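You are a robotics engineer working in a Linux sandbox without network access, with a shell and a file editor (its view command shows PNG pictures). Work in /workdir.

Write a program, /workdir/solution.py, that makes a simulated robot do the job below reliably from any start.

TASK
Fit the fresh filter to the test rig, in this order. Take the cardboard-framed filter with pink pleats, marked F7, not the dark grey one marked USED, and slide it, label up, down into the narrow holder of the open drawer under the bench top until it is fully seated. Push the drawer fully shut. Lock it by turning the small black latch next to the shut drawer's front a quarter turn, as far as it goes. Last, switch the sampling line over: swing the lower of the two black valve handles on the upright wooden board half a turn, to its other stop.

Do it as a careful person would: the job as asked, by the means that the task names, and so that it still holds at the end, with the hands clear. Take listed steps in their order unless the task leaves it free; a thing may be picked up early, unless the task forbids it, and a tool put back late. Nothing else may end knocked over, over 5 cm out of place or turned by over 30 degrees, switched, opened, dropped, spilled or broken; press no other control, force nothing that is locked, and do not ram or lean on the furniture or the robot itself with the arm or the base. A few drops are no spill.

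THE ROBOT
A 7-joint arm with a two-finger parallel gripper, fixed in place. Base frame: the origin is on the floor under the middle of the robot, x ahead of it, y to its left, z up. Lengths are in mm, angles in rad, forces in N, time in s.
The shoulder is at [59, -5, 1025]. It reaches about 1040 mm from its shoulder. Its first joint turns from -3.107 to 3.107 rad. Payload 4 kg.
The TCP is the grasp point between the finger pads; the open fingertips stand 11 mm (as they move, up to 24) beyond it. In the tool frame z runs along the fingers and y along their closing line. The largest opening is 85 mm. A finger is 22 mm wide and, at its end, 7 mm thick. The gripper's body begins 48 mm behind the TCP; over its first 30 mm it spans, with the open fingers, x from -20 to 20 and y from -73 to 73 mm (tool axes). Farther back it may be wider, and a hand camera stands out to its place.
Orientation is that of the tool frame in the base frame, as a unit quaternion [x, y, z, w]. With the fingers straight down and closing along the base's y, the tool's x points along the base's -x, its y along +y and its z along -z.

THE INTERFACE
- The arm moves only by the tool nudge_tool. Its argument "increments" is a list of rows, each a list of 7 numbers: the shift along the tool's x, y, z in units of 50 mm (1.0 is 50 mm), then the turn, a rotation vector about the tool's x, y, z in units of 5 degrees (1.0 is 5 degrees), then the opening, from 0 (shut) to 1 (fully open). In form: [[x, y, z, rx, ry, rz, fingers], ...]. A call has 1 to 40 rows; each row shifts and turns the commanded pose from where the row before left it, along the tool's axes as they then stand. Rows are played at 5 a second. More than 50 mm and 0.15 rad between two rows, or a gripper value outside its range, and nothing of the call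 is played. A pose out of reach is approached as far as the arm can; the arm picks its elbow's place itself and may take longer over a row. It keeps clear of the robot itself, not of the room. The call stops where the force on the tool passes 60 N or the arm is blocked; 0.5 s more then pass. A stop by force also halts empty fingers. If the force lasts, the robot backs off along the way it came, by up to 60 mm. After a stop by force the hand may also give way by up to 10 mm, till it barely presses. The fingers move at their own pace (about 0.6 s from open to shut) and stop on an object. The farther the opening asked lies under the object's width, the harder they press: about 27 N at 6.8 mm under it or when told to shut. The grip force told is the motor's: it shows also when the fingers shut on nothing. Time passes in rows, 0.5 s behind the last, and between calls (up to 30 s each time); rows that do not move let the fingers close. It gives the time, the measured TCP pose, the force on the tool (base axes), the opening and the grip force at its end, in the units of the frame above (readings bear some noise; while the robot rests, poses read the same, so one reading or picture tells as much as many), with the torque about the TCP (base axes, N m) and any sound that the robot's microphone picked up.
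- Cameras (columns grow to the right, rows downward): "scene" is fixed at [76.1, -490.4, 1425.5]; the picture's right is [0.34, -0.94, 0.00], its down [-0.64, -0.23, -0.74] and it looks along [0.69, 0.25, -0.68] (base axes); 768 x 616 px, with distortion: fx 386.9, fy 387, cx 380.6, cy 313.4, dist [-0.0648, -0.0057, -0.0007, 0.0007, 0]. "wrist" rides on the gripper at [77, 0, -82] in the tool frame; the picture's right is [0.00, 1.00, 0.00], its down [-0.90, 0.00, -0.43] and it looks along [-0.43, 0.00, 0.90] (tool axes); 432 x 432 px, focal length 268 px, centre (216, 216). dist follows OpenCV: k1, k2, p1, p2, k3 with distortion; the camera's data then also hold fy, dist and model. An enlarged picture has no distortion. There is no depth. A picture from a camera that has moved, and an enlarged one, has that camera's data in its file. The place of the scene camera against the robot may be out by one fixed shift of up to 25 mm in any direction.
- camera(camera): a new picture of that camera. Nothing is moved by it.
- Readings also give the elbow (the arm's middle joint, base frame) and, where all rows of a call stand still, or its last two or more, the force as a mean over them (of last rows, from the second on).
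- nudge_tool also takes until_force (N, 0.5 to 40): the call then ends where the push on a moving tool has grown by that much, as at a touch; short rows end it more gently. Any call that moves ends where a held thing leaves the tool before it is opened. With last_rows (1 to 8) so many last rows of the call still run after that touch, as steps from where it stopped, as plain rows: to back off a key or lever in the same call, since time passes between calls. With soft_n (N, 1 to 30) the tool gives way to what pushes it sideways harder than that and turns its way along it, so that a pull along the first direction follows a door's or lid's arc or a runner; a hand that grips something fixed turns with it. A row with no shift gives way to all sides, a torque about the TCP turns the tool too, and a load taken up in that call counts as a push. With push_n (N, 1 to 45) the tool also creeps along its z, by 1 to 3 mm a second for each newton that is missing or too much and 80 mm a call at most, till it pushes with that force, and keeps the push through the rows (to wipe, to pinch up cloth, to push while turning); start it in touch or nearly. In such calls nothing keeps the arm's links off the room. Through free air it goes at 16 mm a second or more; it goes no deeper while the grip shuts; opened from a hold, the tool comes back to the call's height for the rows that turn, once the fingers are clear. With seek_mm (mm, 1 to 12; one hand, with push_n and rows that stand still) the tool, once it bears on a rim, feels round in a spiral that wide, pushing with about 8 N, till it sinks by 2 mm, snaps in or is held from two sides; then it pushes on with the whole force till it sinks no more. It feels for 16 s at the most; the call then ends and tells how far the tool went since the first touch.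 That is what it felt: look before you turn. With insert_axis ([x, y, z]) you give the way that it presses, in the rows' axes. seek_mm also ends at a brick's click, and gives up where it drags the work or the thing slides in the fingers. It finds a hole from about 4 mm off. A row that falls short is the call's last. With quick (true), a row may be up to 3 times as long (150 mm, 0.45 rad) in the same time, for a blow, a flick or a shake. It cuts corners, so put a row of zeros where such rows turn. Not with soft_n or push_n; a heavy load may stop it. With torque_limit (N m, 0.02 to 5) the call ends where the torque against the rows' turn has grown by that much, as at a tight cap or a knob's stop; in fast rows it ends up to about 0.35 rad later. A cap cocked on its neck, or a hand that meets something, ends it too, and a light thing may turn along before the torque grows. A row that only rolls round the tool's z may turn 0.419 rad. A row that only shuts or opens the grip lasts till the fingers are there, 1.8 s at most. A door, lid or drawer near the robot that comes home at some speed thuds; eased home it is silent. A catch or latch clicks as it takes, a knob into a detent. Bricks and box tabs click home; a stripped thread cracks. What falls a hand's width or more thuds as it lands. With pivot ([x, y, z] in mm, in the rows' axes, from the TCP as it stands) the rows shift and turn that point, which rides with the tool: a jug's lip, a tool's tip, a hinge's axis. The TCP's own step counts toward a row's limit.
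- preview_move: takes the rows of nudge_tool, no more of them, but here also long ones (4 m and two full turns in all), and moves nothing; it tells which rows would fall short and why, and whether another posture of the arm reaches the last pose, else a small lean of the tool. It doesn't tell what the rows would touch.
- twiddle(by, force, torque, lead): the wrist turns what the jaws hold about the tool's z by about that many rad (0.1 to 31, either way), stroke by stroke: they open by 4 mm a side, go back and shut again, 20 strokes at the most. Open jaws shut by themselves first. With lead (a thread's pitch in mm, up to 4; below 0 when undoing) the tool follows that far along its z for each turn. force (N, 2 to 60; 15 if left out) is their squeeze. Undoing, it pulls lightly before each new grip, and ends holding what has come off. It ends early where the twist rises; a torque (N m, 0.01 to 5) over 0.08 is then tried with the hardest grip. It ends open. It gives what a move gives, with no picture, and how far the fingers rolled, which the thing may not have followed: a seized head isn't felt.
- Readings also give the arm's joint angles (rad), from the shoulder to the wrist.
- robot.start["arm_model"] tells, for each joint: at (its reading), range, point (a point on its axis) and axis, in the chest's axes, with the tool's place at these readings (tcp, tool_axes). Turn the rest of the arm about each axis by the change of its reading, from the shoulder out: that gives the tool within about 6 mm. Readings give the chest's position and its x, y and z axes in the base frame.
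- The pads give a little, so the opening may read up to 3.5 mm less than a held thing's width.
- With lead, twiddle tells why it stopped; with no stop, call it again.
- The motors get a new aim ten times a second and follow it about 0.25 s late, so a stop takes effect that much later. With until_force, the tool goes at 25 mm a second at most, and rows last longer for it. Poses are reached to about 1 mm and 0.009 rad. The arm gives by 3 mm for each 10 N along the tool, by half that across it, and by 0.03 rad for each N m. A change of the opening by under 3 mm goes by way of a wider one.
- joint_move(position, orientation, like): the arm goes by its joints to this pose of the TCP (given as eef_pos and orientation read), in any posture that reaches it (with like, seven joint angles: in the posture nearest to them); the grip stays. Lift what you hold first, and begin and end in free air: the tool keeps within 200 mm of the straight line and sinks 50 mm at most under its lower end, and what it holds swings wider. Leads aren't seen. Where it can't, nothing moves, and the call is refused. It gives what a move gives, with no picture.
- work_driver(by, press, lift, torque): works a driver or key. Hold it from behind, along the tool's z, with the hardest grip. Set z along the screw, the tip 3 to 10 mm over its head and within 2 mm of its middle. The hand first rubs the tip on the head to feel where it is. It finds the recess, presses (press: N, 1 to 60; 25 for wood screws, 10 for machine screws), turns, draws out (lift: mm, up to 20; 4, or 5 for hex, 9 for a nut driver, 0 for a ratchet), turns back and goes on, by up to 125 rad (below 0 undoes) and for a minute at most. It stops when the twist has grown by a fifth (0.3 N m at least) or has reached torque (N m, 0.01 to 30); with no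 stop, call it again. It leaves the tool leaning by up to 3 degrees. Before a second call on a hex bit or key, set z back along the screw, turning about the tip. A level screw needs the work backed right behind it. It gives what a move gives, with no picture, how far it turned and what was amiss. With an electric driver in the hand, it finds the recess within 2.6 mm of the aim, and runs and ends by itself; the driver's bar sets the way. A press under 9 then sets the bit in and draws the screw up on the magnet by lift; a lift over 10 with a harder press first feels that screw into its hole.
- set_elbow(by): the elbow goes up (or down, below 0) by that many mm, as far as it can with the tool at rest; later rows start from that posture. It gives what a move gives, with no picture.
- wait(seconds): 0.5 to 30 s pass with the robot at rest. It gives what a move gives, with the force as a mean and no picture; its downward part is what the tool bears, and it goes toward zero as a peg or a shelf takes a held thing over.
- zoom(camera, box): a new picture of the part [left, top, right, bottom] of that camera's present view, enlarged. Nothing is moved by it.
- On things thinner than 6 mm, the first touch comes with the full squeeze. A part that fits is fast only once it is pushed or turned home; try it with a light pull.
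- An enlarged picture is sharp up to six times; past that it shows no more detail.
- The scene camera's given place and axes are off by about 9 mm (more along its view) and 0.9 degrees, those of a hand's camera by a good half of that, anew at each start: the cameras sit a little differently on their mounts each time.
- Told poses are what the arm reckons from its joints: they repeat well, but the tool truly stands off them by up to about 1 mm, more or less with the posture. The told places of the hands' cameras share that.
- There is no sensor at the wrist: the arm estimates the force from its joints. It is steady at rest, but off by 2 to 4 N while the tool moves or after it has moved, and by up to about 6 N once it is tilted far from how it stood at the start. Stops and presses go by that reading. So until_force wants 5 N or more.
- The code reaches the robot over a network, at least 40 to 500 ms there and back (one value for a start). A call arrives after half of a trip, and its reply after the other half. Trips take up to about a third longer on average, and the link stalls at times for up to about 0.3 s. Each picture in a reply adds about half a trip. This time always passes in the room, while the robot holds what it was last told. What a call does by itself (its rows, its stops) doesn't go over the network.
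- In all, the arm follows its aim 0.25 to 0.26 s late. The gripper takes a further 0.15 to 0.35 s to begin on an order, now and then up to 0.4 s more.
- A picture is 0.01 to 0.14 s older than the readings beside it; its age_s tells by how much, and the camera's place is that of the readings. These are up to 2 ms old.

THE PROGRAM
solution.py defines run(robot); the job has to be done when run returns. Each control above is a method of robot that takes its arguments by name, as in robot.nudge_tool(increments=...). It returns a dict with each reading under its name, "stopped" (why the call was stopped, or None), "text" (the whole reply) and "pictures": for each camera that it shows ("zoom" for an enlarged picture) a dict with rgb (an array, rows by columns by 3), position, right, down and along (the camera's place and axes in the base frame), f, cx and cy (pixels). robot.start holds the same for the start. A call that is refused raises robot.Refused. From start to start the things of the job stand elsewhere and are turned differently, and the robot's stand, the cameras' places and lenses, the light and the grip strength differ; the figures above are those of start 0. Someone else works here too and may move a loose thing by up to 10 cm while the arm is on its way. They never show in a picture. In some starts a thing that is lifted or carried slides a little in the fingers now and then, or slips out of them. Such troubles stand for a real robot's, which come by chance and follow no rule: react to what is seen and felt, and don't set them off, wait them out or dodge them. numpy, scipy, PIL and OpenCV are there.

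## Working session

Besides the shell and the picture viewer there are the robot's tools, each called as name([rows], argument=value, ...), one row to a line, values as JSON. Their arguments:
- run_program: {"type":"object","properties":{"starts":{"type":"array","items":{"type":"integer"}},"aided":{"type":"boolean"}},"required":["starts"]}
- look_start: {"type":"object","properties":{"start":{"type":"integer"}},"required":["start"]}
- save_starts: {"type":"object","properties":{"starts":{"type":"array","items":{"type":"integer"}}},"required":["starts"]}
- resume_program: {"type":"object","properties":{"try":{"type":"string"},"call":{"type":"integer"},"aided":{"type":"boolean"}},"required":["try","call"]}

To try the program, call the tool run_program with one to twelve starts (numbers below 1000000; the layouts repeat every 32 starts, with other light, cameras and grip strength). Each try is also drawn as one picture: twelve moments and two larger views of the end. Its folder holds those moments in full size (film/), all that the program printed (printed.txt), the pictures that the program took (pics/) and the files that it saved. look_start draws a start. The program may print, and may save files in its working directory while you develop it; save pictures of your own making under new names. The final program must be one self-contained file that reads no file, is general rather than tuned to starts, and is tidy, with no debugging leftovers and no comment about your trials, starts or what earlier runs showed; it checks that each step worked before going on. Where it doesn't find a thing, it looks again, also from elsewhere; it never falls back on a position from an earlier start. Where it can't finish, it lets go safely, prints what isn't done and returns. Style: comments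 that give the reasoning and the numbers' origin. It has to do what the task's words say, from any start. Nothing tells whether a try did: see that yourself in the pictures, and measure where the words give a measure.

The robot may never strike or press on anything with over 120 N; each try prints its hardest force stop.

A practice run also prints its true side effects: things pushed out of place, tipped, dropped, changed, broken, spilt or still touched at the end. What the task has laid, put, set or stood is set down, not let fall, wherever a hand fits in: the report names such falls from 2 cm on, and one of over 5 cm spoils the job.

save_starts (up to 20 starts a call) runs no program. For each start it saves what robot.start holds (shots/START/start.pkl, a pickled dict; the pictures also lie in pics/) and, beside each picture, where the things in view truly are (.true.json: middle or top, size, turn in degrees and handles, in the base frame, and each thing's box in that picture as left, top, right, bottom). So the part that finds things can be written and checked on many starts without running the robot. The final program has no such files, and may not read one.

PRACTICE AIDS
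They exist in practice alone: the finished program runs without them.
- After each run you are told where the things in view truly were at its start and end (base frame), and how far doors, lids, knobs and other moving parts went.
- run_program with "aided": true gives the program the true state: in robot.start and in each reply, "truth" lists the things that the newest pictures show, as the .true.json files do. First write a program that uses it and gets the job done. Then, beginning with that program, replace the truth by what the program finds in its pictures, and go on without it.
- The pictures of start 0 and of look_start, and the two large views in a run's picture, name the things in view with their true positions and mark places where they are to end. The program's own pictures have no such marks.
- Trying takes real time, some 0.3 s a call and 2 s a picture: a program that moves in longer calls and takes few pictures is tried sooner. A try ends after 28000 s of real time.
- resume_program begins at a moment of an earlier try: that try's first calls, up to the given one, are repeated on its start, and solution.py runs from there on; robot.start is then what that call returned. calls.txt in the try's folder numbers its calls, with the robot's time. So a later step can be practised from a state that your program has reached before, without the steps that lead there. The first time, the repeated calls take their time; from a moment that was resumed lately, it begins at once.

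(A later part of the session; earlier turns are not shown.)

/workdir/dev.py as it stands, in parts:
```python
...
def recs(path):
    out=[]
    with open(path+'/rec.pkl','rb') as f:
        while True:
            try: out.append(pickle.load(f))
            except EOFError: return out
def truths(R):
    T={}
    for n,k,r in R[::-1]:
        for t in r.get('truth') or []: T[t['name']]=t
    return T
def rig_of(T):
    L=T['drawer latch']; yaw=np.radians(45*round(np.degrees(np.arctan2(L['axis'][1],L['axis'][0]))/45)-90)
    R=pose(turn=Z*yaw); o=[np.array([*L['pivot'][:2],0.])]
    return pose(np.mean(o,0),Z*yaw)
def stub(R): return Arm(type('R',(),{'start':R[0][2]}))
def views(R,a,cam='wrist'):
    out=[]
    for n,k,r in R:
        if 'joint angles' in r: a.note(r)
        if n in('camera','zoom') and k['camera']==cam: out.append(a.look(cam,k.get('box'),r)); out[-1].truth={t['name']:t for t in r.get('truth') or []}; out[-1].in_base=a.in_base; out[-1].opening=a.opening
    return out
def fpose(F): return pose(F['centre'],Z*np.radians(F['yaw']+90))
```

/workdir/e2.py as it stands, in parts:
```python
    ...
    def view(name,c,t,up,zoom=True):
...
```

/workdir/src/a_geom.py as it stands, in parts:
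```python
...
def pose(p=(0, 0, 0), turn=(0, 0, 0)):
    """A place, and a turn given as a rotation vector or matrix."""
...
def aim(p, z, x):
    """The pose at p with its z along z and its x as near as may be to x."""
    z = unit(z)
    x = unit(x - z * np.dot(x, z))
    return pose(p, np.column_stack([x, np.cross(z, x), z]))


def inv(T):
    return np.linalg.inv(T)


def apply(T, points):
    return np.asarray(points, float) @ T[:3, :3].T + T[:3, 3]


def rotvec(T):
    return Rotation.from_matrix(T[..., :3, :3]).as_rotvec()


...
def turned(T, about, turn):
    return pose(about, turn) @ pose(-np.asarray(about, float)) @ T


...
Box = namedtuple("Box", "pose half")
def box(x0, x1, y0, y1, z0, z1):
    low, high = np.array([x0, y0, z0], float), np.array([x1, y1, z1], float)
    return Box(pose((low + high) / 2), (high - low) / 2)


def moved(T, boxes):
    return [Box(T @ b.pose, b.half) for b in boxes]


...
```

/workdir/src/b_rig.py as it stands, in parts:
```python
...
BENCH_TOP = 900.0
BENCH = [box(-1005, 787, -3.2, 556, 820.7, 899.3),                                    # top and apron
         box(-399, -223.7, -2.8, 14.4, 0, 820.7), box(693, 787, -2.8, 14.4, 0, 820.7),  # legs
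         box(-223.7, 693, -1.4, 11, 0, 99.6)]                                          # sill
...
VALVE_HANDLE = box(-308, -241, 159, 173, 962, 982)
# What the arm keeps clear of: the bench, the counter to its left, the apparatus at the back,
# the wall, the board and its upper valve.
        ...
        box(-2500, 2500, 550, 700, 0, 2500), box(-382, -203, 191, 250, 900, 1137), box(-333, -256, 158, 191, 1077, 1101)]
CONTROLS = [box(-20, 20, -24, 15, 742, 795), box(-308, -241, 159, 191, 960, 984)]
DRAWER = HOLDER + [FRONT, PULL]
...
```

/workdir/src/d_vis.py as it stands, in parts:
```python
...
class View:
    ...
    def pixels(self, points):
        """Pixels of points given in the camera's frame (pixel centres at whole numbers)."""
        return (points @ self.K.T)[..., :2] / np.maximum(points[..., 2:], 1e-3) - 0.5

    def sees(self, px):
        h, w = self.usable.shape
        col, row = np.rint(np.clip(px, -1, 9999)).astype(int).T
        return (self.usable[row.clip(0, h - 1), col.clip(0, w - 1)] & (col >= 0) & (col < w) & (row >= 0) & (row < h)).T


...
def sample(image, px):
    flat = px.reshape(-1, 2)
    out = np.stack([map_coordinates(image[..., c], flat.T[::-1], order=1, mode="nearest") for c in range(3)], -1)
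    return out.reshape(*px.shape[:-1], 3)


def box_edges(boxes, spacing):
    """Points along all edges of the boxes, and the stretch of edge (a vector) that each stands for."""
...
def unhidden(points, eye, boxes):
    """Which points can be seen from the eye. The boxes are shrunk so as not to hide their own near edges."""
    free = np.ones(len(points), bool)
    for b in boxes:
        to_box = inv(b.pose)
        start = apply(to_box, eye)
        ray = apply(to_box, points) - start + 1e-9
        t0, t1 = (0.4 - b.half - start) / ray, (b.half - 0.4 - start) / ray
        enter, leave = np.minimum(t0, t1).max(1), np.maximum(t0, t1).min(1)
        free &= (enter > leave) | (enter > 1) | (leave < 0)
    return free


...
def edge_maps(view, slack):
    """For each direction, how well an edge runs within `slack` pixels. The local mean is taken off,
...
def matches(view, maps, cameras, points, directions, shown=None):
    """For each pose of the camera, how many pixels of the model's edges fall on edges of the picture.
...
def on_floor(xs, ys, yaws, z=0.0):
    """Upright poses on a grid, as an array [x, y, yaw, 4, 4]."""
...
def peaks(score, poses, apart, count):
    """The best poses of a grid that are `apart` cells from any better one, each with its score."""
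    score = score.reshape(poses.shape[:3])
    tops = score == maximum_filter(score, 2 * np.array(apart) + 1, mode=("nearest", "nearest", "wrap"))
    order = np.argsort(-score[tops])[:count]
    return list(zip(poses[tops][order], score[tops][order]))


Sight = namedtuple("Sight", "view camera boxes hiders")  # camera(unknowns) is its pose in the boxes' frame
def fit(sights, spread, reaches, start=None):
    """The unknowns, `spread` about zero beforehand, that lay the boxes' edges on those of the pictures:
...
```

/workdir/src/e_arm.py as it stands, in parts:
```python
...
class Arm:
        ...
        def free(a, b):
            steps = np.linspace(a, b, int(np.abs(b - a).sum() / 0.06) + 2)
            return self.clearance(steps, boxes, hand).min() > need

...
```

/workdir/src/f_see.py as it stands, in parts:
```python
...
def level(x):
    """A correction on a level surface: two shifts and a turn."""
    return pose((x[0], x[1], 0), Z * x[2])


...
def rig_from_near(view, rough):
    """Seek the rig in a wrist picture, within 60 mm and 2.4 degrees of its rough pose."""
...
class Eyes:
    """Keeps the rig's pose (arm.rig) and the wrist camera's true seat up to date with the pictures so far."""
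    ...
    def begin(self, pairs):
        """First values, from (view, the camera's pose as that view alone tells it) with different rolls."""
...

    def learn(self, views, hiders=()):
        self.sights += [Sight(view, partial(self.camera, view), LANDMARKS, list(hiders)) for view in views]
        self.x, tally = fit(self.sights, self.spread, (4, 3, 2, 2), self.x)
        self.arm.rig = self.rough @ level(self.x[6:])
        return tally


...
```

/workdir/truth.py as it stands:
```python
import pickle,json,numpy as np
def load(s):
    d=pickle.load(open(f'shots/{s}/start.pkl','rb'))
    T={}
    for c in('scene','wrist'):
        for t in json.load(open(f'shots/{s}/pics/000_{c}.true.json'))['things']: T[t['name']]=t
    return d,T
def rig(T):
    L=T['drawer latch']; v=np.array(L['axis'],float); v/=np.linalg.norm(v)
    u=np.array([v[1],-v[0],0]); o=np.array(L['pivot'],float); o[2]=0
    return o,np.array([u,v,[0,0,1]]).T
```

View /workdir/pics/m.png

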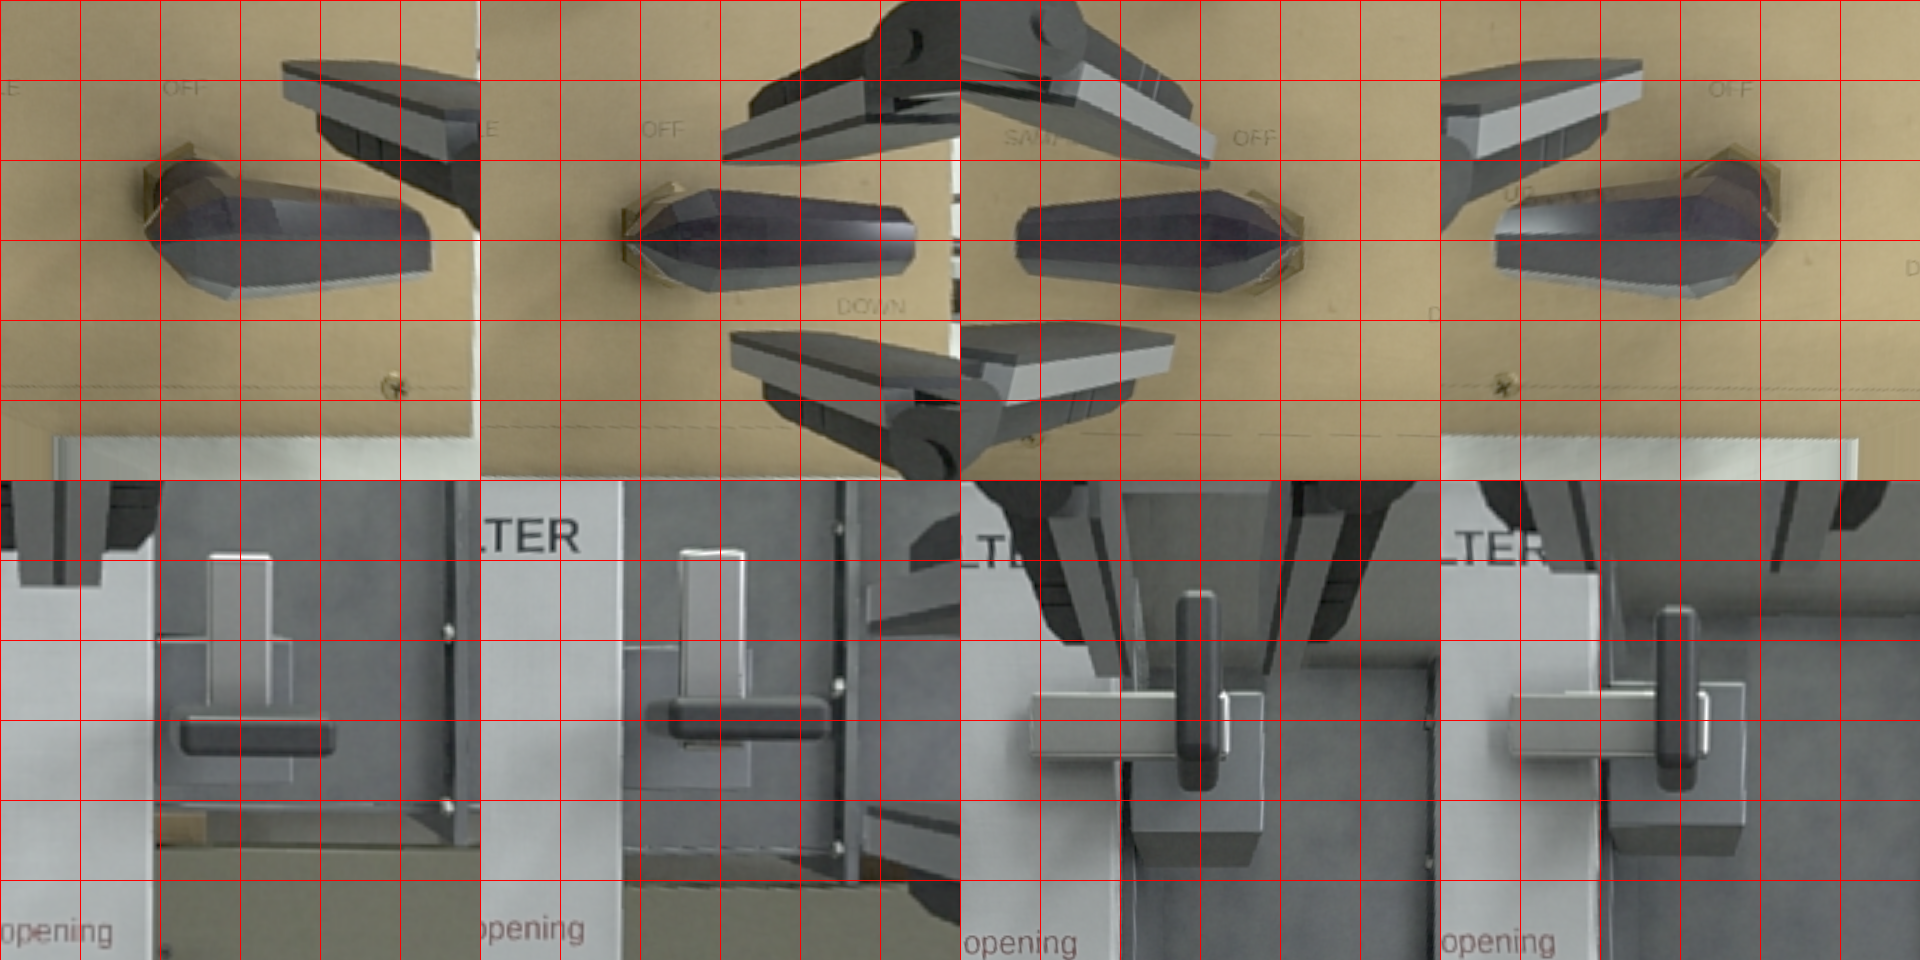

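```bash
cd /workdir && python3 - <<'E'
s=open('src/b_rig.py').read()
i=s.index('BENCH = [');j=s.index('# What the arm keeps clear')
s=s[:i]+'''BENCH = [box(-1005, 787, -3.4, 557, 820.5, 898.9),                                      # top and apron
         box(-397, -223.5, -3.6, 13.5, 0, 821), box(693.5, 787, -3.6, 13.5, 0, 821),    # legs
         box(-223.5, 693, -2.6, 9.7, 0, 98.3)]                                          # sill
BOARD = box(-381.7, -203.1, 191.4, 191.6, 899.8, 1134.1)
# The drawer, pulled right out.
TRAVEL = 390.0
FRONT = box(-120.4, -21.8, -387.6, -378, 682, 815.8)
PULL = box(-81, -71, -429, -387, 709, 789)
HOLDER = [box(-98.6, -33.4, -378, 49, 687.7, 694),                                      # tray
          box(-98.8, -88.2, -180.5, -54.2, 694, 707.4), box(-44, -33.4, -180.5, -54.2, 694, 707.4),  # rails
          box(-99, -33.2, -54.3, -45.9, 694, 735.9), box(-98.7, -33.5, -188.9, -180.8, 694, 736),    # ends
          box(-80.4, -51.8, -196.8, -180.7, 694, 793), box(-98.8, -33.5, -201.9, -198.9, 694, 793.3)]  # post, plate
LANDMARKS = BENCH + [BOARD, FRONT] + HOLDER
# A filter's frame: origin in its middle, x along it, y against the label's arrow, z to the label.
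FILTER = box(-60, 60, -18, 18, -50, 50)
FILTER_PARTS = [box(-60, 60, -18, -16.7, -50, 50),                                      # black gasket
                box(-60, 60, -16.7, 18, -50, -44), box(-60, 60, -16.7, 18, -44, 44), box(-60, 60, -16.7, 18, 44, 50)]
SEAT = pose((-66.1, -117.5, 744.5), Z * np.pi / 2)
# Latch (unlocked) and lower valve (long end to the right): both turn about the rig's y.
LATCH = np.array([0, -14, 750.0])
LATCH_PARTS = [box(-17.6, 17.6, -24, -4, 745.3, 754.7), box(-8, 8, -2, -0.5, 742, 792.5)]  # knob, tongue
VALVE = np.array([-288, 166, 972.0])
VALVE_OUTLINE = [rod(VALVE + (a, 0, side * b), VALVE + (c, 0, side * d))
                 for a, b, c, d in ((-24, 0, -2, 13), (-2, 13, 46, 8)) for side in (1, -1)]
'''+s[j:]
s=s.replace("box(-308, -241, 159, 191, 960, 984)]","box(-312, -240, 158, 191, 959, 985)]")
open('src/b_rig.py','w').write(s)

s=open('src/a_geom.py').read()
s=s.replace('''def moved(T''','''def rod(a, b):
    """A box that is just the line from a to b."""
    return Box(aim((a + b) / 2, b - a, Y), np.array([0, 0, np.linalg.norm(b - a) / 2]))


def moved(T''')
open('src/a_geom.py','w').write(s)

s=open('src/d_vis.py').read()
s=s.replace('''        t0, t1 = (0.4 - b.half - start) / ray, (b.half - 0.4 - start) / ray
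''','''        core = np.maximum(b.half - 0.4, 0)
        t0, t1 = (-core - start) / ray, (core - start) / ray
''').replace("(enter > leave) | (enter > 1) | (leave < 0)","(enter > leave) | (enter > 0.9999) | (leave < 0)")
open('src/d_vis.py','w').write(s)

s=open('src/f_see.py').read()
i=s.index('    def learn(')
s=s[:i]+'''    def learn(self, views):
        self.sights += [Sight(view, partial(self.camera, view), LANDMARKS, []) for view in views]
        self.x, _ = fit(self.sights, self.spread, (4, 3, 2, 2), self.x)
        self.arm.rig = self.rough @ level(self.x[6:])

    def refine(self, view, parts, at, free, spread, hiders=()):
        """The pose, near `at`, of a thing made of these parts, and the share of its edges that were seen there."""
        camera = self.camera(view)
        sight = Sight(view, lambda x: inv(at @ free(x)) @ camera, parts, moved(inv(at), hiders))
        x, tally = fit([sight], spread, (6, 4, 3, 2, 2))
        return at @ free(x), tally[0, 1] * (tally[0, 0] >= 20)

    def labels(self, view, x0, x1, y0, y1, z):
        """Upright filters with their tops at height z, found by their labels, which stand out far better
        than cream card on a white bench: {text: (likeness, pose)}."""
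        xs, ys = np.arange(x0 - 50, x1 + 50, LABEL_PIXEL), np.arange(y1 + 50, y0 - 50, -LABEL_PIXEL)
        px = view.pixels(apply(inv(self.camera(view)), np.stack(np.broadcast_arrays(xs, ys[:, None], z), -1)))
        grey = cv2.GaussianBlur(16 * np.sqrt(sample(view.rgb, px).mean(2)), (0, 0), 0.6)
        seen = view.sees(px).astype(np.float32)
        yaws, likeness = np.arange(0, 360, 5), []
        for yaw in yaws:
            turn = cv2.getRotationMatrix2D(np.subtract(LABEL_PATCH.shape, 1) / 2, yaw - 90.0, 1)
            patch, *inks = (cv2.warpAffine(a, turn, a.shape) for a in (LABEL_PATCH, *LABELS.values()))
            patch /= patch.sum()
            # Normalised correlation over the patch; contrast under 8 grey levels counts as none.
            spread = np.sqrt(np.abs(cv2.filter2D(grey * grey, -1, patch) - cv2.filter2D(grey, -1, patch) ** 2) + 8 ** 2)
            whole = cv2.filter2D(seen, -1, patch) > 0.9
            inks = [ink - (ink * patch).sum() for ink in inks]
            likeness.append([whole * cv2.filter2D(grey, -1, -ink * patch / np.sqrt((ink * ink * patch).sum())) / spread
                             for ink in inks])
        likeness, found = np.array(likeness), {}
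        best = maximum_filter(likeness.max((0, 1)), 15)
        for k, text in enumerate(LABELS):
            wins = likeness[:, k] * (likeness[:, k] == best)
            turn, row, col = np.unravel_index(wins.argmax(), wins.shape)
            if wins.max() > 0.7:
                at = pose((xs[col], ys[row], z - 50), Z * np.radians(yaws[turn]))
                found[text] = wins.max(), self.refine(view, FILTER_PARTS, at, level, (1.5, 1.5, 0.04))[0]
        return found

    def in_hand(self, view, tool, last):
        """The held filter's pose in the tool's frame, or None. It can only slide and pitch between the pads."""
        points, directions = box_edges([FILTER], 15)
        slides = np.arange(-24, 24.1, 1.5)
        # on_floor's grid, stood on end: shifts along the tool's x and z, turns about its y.
        on_end = pose(turn=X * np.pi / 2)
        places = tool @ on_end @ on_floor(slides, slides, np.radians(np.arange(-30, 30.1, 1.5))) @ inv(on_end) @ last
        score = matches(view, edge_maps(view, 5), inv(places) @ self.camera(view), points, directions, partial(facing, points))
        fits = [self.refine(view, FILTER_PARTS, T, small, (3, 1, 3, 0.008, 0.04, 0.008))
                for T in [tool @ last] + [T for T, _ in peaks(score, places, (1, 1, 1), 5)]]
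        at, share = max(fits, key=lambda pair: pair[1])
        return inv(tool) @ at if share > 0.5 else None

    def turn_of(self, view, parts, centre):
        """By how much these parts stand turned about the rig's y through the centre, or None."""
        angles = np.radians(np.arange(-180, 180, 3))
        turns = np.array([turned(np.eye(4), centre, Y * a) for a in angles])
        score = matches(view, edge_maps(view, 3), inv(turns) @ self.camera(view), *box_edges(parts, 4))
        at, share = self.refine(view, parts, turns[score.argmax()],
                                lambda x: turned(pose(x[:3]), centre, Y * x[3]), (1, 1, 1, 0.05))
        return rotvec(at)[1] if share > 0.35 else None


def facing(points, eye):
    """Which edge points of a filter show to an eye in its frame: those on a face turned to it."""
    return ((np.abs(points) > FILTER.half - 0.01) & (np.sign(points) * eye > FILTER.half)).any(-1)


LABEL_PIXEL = 1.5  # mm


def label(text, stroke, left, top, right, bottom):
    """The ink on a filter's top: the text in the given box over an arrow. The sizes are mm from the
    top's middle, as measured in a close picture; it is drawn at 4 pixels a mm and then shrunk."""
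    letters = cv2.putText(np.zeros((80, 200), np.uint8), text, (10, 60), cv2.FONT_HERSHEY_SIMPLEX, 2, 255, stroke)
    x, y, w, h = cv2.boundingRect(letters)
    ink = np.zeros((390, 390), np.uint8)
    left, top, right, bottom = (int(195 + 4 * a) for a in (left, top, right, bottom))
    ink[top:bottom, left:right] = cv2.resize(letters[y:y + h, x:x + w], (right - left, bottom - top))
    arrow = np.array([(-13, 19.3), (3, 19.3), (3, 14.7), (12.3, 23.2), (3, 31.7), (3, 27.1), (-13, 27.1)])
    cv2.fillPoly(ink, [(195 + 4 * arrow).astype(np.int32)], 255)
    return cv2.GaussianBlur(cv2.resize(ink, (65, 65), interpolation=cv2.INTER_AREA).astype(np.float32), (0, 0), 0.8)


LABELS = {"F7": label("F7", 7, -13.8, -13.6, 11.8, 4.4), "USED": label("USED", 6, -13.8, -9, 13.3, -1)}
LABEL_PATCH = np.pad(np.ones((51, 21), np.float32), ((10, 4), (22, 22)))  # the label and blank card round it
'''
open('src/f_see.py','w').write(s)
E
cat >> dev.py <<'E'
def face(view, camera, origin, right, down, size):
    u, v = np.meshgrid(*(np.arange(n) - (n - 1) / 2 for n in size))
    px = view.pixels(apply(inv(camera), origin + u[..., None] * right + v[..., None] * down))
    return sample(view.rgb, px), view.sees(px)
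E
cat > t7.py <<'E'
exec(open('dev.py').read())
def one(s):
    R=recs(f'runs/008_start{s}'); T=truths(R); rig=rig_of(T); a=stub(R); V=views(R,a); t=time.time()
    a.rig=rig@level([15,-20,.01]); e=Eyes(a)
    F=[rig_from_near(v,a.rig) for v in V[:2]]
    e.begin([(v,f[1]) for v,f in zip(V,F)]); E=inv(rig)@a.rig
    txt=f'{s} {F[0][2]} {F[1][2]} err {E[:2,3]} {np.degrees(rotvec(E)[2]):.2f}'
    e.learn(V[2:]); E=inv(rig)@a.rig
    txt+=f'   err {E[:2,3]} {np.degrees(rotvec(E)[2]):.2f} he {e.x[:3]} {np.degrees(e.x[3:6])} {time.time()-t:.1f}'
    for v in V[2:]:
        txt+='\n    '
        for k,(sc,F) in e.labels(v,-520,450,10,200,1000).items():
            E=inv(fpose(T['fine filter' if k=='F7' else 'clogged filter']))@a.rig@F
            txt+=f' | {k} {sc:.2f} {E[:2,3]} {np.degrees(rotvec(E)[2]):.1f}'
    return txt+f' valve {e.turn_of(V[2],VALVE_OUTLINE,VALVE)} {time.time()-t:.1f}'
from multiprocessing import Pool
with Pool() as p:
    out=p.map(one,(1,4,8,12,17,22,29,21))
for t in out: print(t)
E
OMP_NUM_THREADS=1 python3 t7.py
```

```text
1 [1328.      0.82] [1144.      0.88] err [-0.61 -0.34] 0.02   err [-0.67 -0.18] 0.11 he [-3.73 -0.82 -3.43] [ 0.38 -0.26 -0.07] 3.5
     | F7 0.82 [-1.54  0.48] 0.3 | USED 0.77 [107.09 176.13] 5.1
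     | F7 0.88 [-0.06  0.97] 0.0 | USED 0.94 [0.65 0.58] -0.2 valve -0.10856891193522923 7.7
4 [1176.      0.83] [1270.      0.81] err [ 0.21 -0.35] 0.05   err [ 0.39 -0.86] -0.14 he [ 6.63 -3.12  6.32] [ 0.04 -0.28  0.11] 3.4
     | F7 0.85 [-0.26  1.09] -0.0 | USED 0.75 [107.34 414.44] -4.7
     | USED 0.90 [-1.94 -0.55] -0.8 valve -0.14931588966856227 7.7
8 [1083.      0.87] [1283.      0.84] err [-0.22 -0.38] 0.08   err [ 0.01 -0.7 ] -0.03 he [ 0.92  3.2  -6.3 ] [-0.11 -0.18  0.33] 3.5
     | USED 0.77 [ 60.89 374.34] 175.0
     | F7 0.88 [0.38 1.12] 0.1 | USED 0.92 [-1.56 -0.52] -0.3 valve -0.10738767858518469 7.7
12 [1137.      0.89] [1285.      0.84] err [-0.61  1.17] -0.08   err [-0.75  1.27] 0.05 he [ 1.12 -2.55 -1.77] [ 0.13  0.18 -0.43] 3.5
     | F7 0.89 [ 0.61 -1.11] 0.2 | USED 0.81 [ 48.75 116.14] -73.7
     | USED 0.93 [1.   0.84] 0.2 valve -0.10609425340778794 7.7
17 [1187.      0.87] [1210.      0.85] err [0.37 0.75] -0.05   err [0.35 0.83] -0.07 he [-3.87  4.45 -3.62] [-0.37  0.24  0.05] 3.4
     | F7 0.86 [-0.16  1.53] -0.8 | USED 0.91 [1.28 0.07] -0.1
     | USED 0.76 [132.4  -44.17] 25.0 valve None 7.7
22 [1180.      0.87] [1382.      0.82] err [ 1.64 -0.69] -0.27   err [ 1.04 -0.41] 0.00 he [-1.63  1.94 -4.54] [ 0.18  0.14 -0.07] 3.6
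     | F7 0.88 [ 0.49 -0.21] 0.2 | USED 0.94 [-0.16 -0.43] 0.6
     | USED 0.94 [ 0.31 -0.88] -0.0 valve 0.008320637411193982 7.9
29 [1309.      0.84] [1101.      0.89] err [0.74 0.16] 0.12   err [ 0.95 -0.02] -0.01 he [0.51 1.74 9.8 ] [-0.42  0.17  0.47] 3.5
     | F7 0.87 [-1.19 -1.54] 0.7 | USED 0.80 [ 15.7 271.2] -109.9
     | F7 0.86 [-2.31 -0.58] -0.2 | USED 0.93 [ 0.48 -0.82] 0.5 valve None 7.8
21 [1142.      0.81] [1377.      0.78] err [-0.6  -1.15] 0.04   err [-0.63 -1.48] 0.01 he [-2.64 -2.17 -3.57] [-0.1   0.02 -0.05] 3.6
     | F7 0.86 [1.49 0.43] -0.2 | USED 0.91 [-0.81  1.31] 0.4
     | F7 0.82 [1.65 0.22] 1.7 | USED 0.90 [-0.42  0.64] -0.3 valve -0.1501176242518377 7.8
```

```bash
cd /workdir && python3 - <<'E'
s=open('src/f_see.py').read()
i=s.index('def label(text')
s=s[:i]+'''def label(width, *strokes):
    """The ink on a filter's top: pen strokes over an arrow. The points are mm (right, down) from the
    top's middle, as measured in a close picture; it is drawn at 4 pixels a mm and then shrunk."""
    arrow = (-13, 19.3), (3, 19.3), (3, 14.7), (12.3, 23.2), (3, 31.7), (3, 27.1), (-13, 27.1)
    arrow, *strokes = ((195 + 4 * np.array(line)).astype(np.int32) for line in (arrow, *strokes))
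    ink = cv2.polylines(cv2.fillPoly(np.zeros((390, 390), np.uint8), [arrow], 255), strokes, False, 255, int(4 * width))
    return cv2.GaussianBlur(cv2.resize(ink, (65, 65), interpolation=cv2.INTER_AREA).astype(np.float32), (0, 0), 0.8)


LABELS = {"F7": label(2.8, [(-12, 3), (-12, -12), (-3, -12)], [(-12, -3.7), (-3, -3.7)],
                      [(2, -12), (10.4, -12), (6, -3), (4.8, 3)]),
          "USED": label(1.1, [(-13, -8.3), (-13, -1.7), (-8.5, -1.7), (-8.5, -8.3)],
                        [(-1.5, -8.3), (-6, -8.3), (-6, -5.5), (-1.5, -4.5), (-1.5, -1.7), (-6, -1.7)],
                        [(5.5, -8.3), (1, -8.3), (1, -5), (5, -5), (1, -5), (1, -1.7), (5.5, -1.7)],
                        [(7.7, -8.3), (7.7, -1.7), (12.5, -2.5), (12.5, -7.5), (7.7, -8.3)])}
LABEL_PATCH = np.pad(np.ones((55, 21), np.float32), ((4, 6), (22, 22)))  # the label and blank card round it
'''
s=s.replace("found[text] = wins.max(), self.refine(view, FILTER_PARTS, at, level, (1.5, 1.5, 0.04))[0]","found[text] = wins.max(), *self.refine(view, FILTER_PARTS, at, level, (1.5, 1.5, 0.04))")
open('src/f_see.py','w').write(s)
s=open('t7.py').read()
s=s.replace("for k,(sc,F) in","for k,(sc,F,sh) in").replace("{k} {sc:.2f}","{k} {sc:.2f} {sh:.2f}").replace("txt=f'{s} {F[0][2]} {F[1][2]} err {E[:2,3]} {np.degrees(rotvec(E)[2]):.2f}'","txt=str(s)")
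open('t7.py','w').write(s)
E
OMP_NUM_THREADS=1 python3 t7.py | grep '|'
```

```text
     | F7 0.70 0.69 [0.25 1.56] 2.6 | USED 0.76 0.02 [106.95 218.09] -9.8
     | F7 0.93 0.86 [-0.06  0.97] 0.0 | USED 0.94 0.74 [0.65 0.58] -0.2 valve -0.10856891193522923 7.8
     | F7 0.87 0.64 [-0.26  1.09] -0.0 | USED 0.74 0.23 [107.34 414.44] -4.7
     | USED 0.89 0.75 [-1.94 -0.55] -0.8 valve -0.14931588966856227 7.9
     | USED 0.76 0.01 [ 60.89 374.34] 175.0
     | F7 0.90 0.65 [0.38 1.12] 0.1 | USED 0.91 0.85 [-1.56 -0.52] -0.3 valve -0.10738767858518469 7.8
     | F7 0.91 0.64 [ 0.61 -1.11] 0.2 | USED 0.81 0.29 [ 47.06 116.45] -73.7
     | USED 0.92 0.86 [1.   0.84] 0.2 valve -0.10609425340778794 7.8
     | F7 0.89 0.87 [0.17 1.5 ] -1.0 | USED 0.90 0.56 [1.28 0.07] -0.1
     | USED 0.75 0.06 [132.32 -44.05] 19.8 valve None 7.8
     | F7 0.92 0.82 [ 0.49 -0.21] 0.2 | USED 0.93 0.73 [-0.16 -0.43] 0.6
     | USED 0.93 0.81 [ 0.31 -0.88] -0.0 valve 0.008320637411193982 7.9
     | F7 0.91 0.76 [-1.54 -0.5 ] -0.5 | USED 0.79 0.19 [ 15.7 271.2] -109.9
     | USED 0.92 0.84 [ 0.48 -0.82] 0.5 valve None 7.7
     | F7 0.87 0.52 [1.49 0.43] -0.2 | USED 0.91 0.60 [-0.81  1.31] 0.4
     | F7 0.83 0.71 [1.65 0.22] 1.7 | USED 0.89 0.74 [-0.42  0.64] -0.3 valve -0.1501176242518377 7.9
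```

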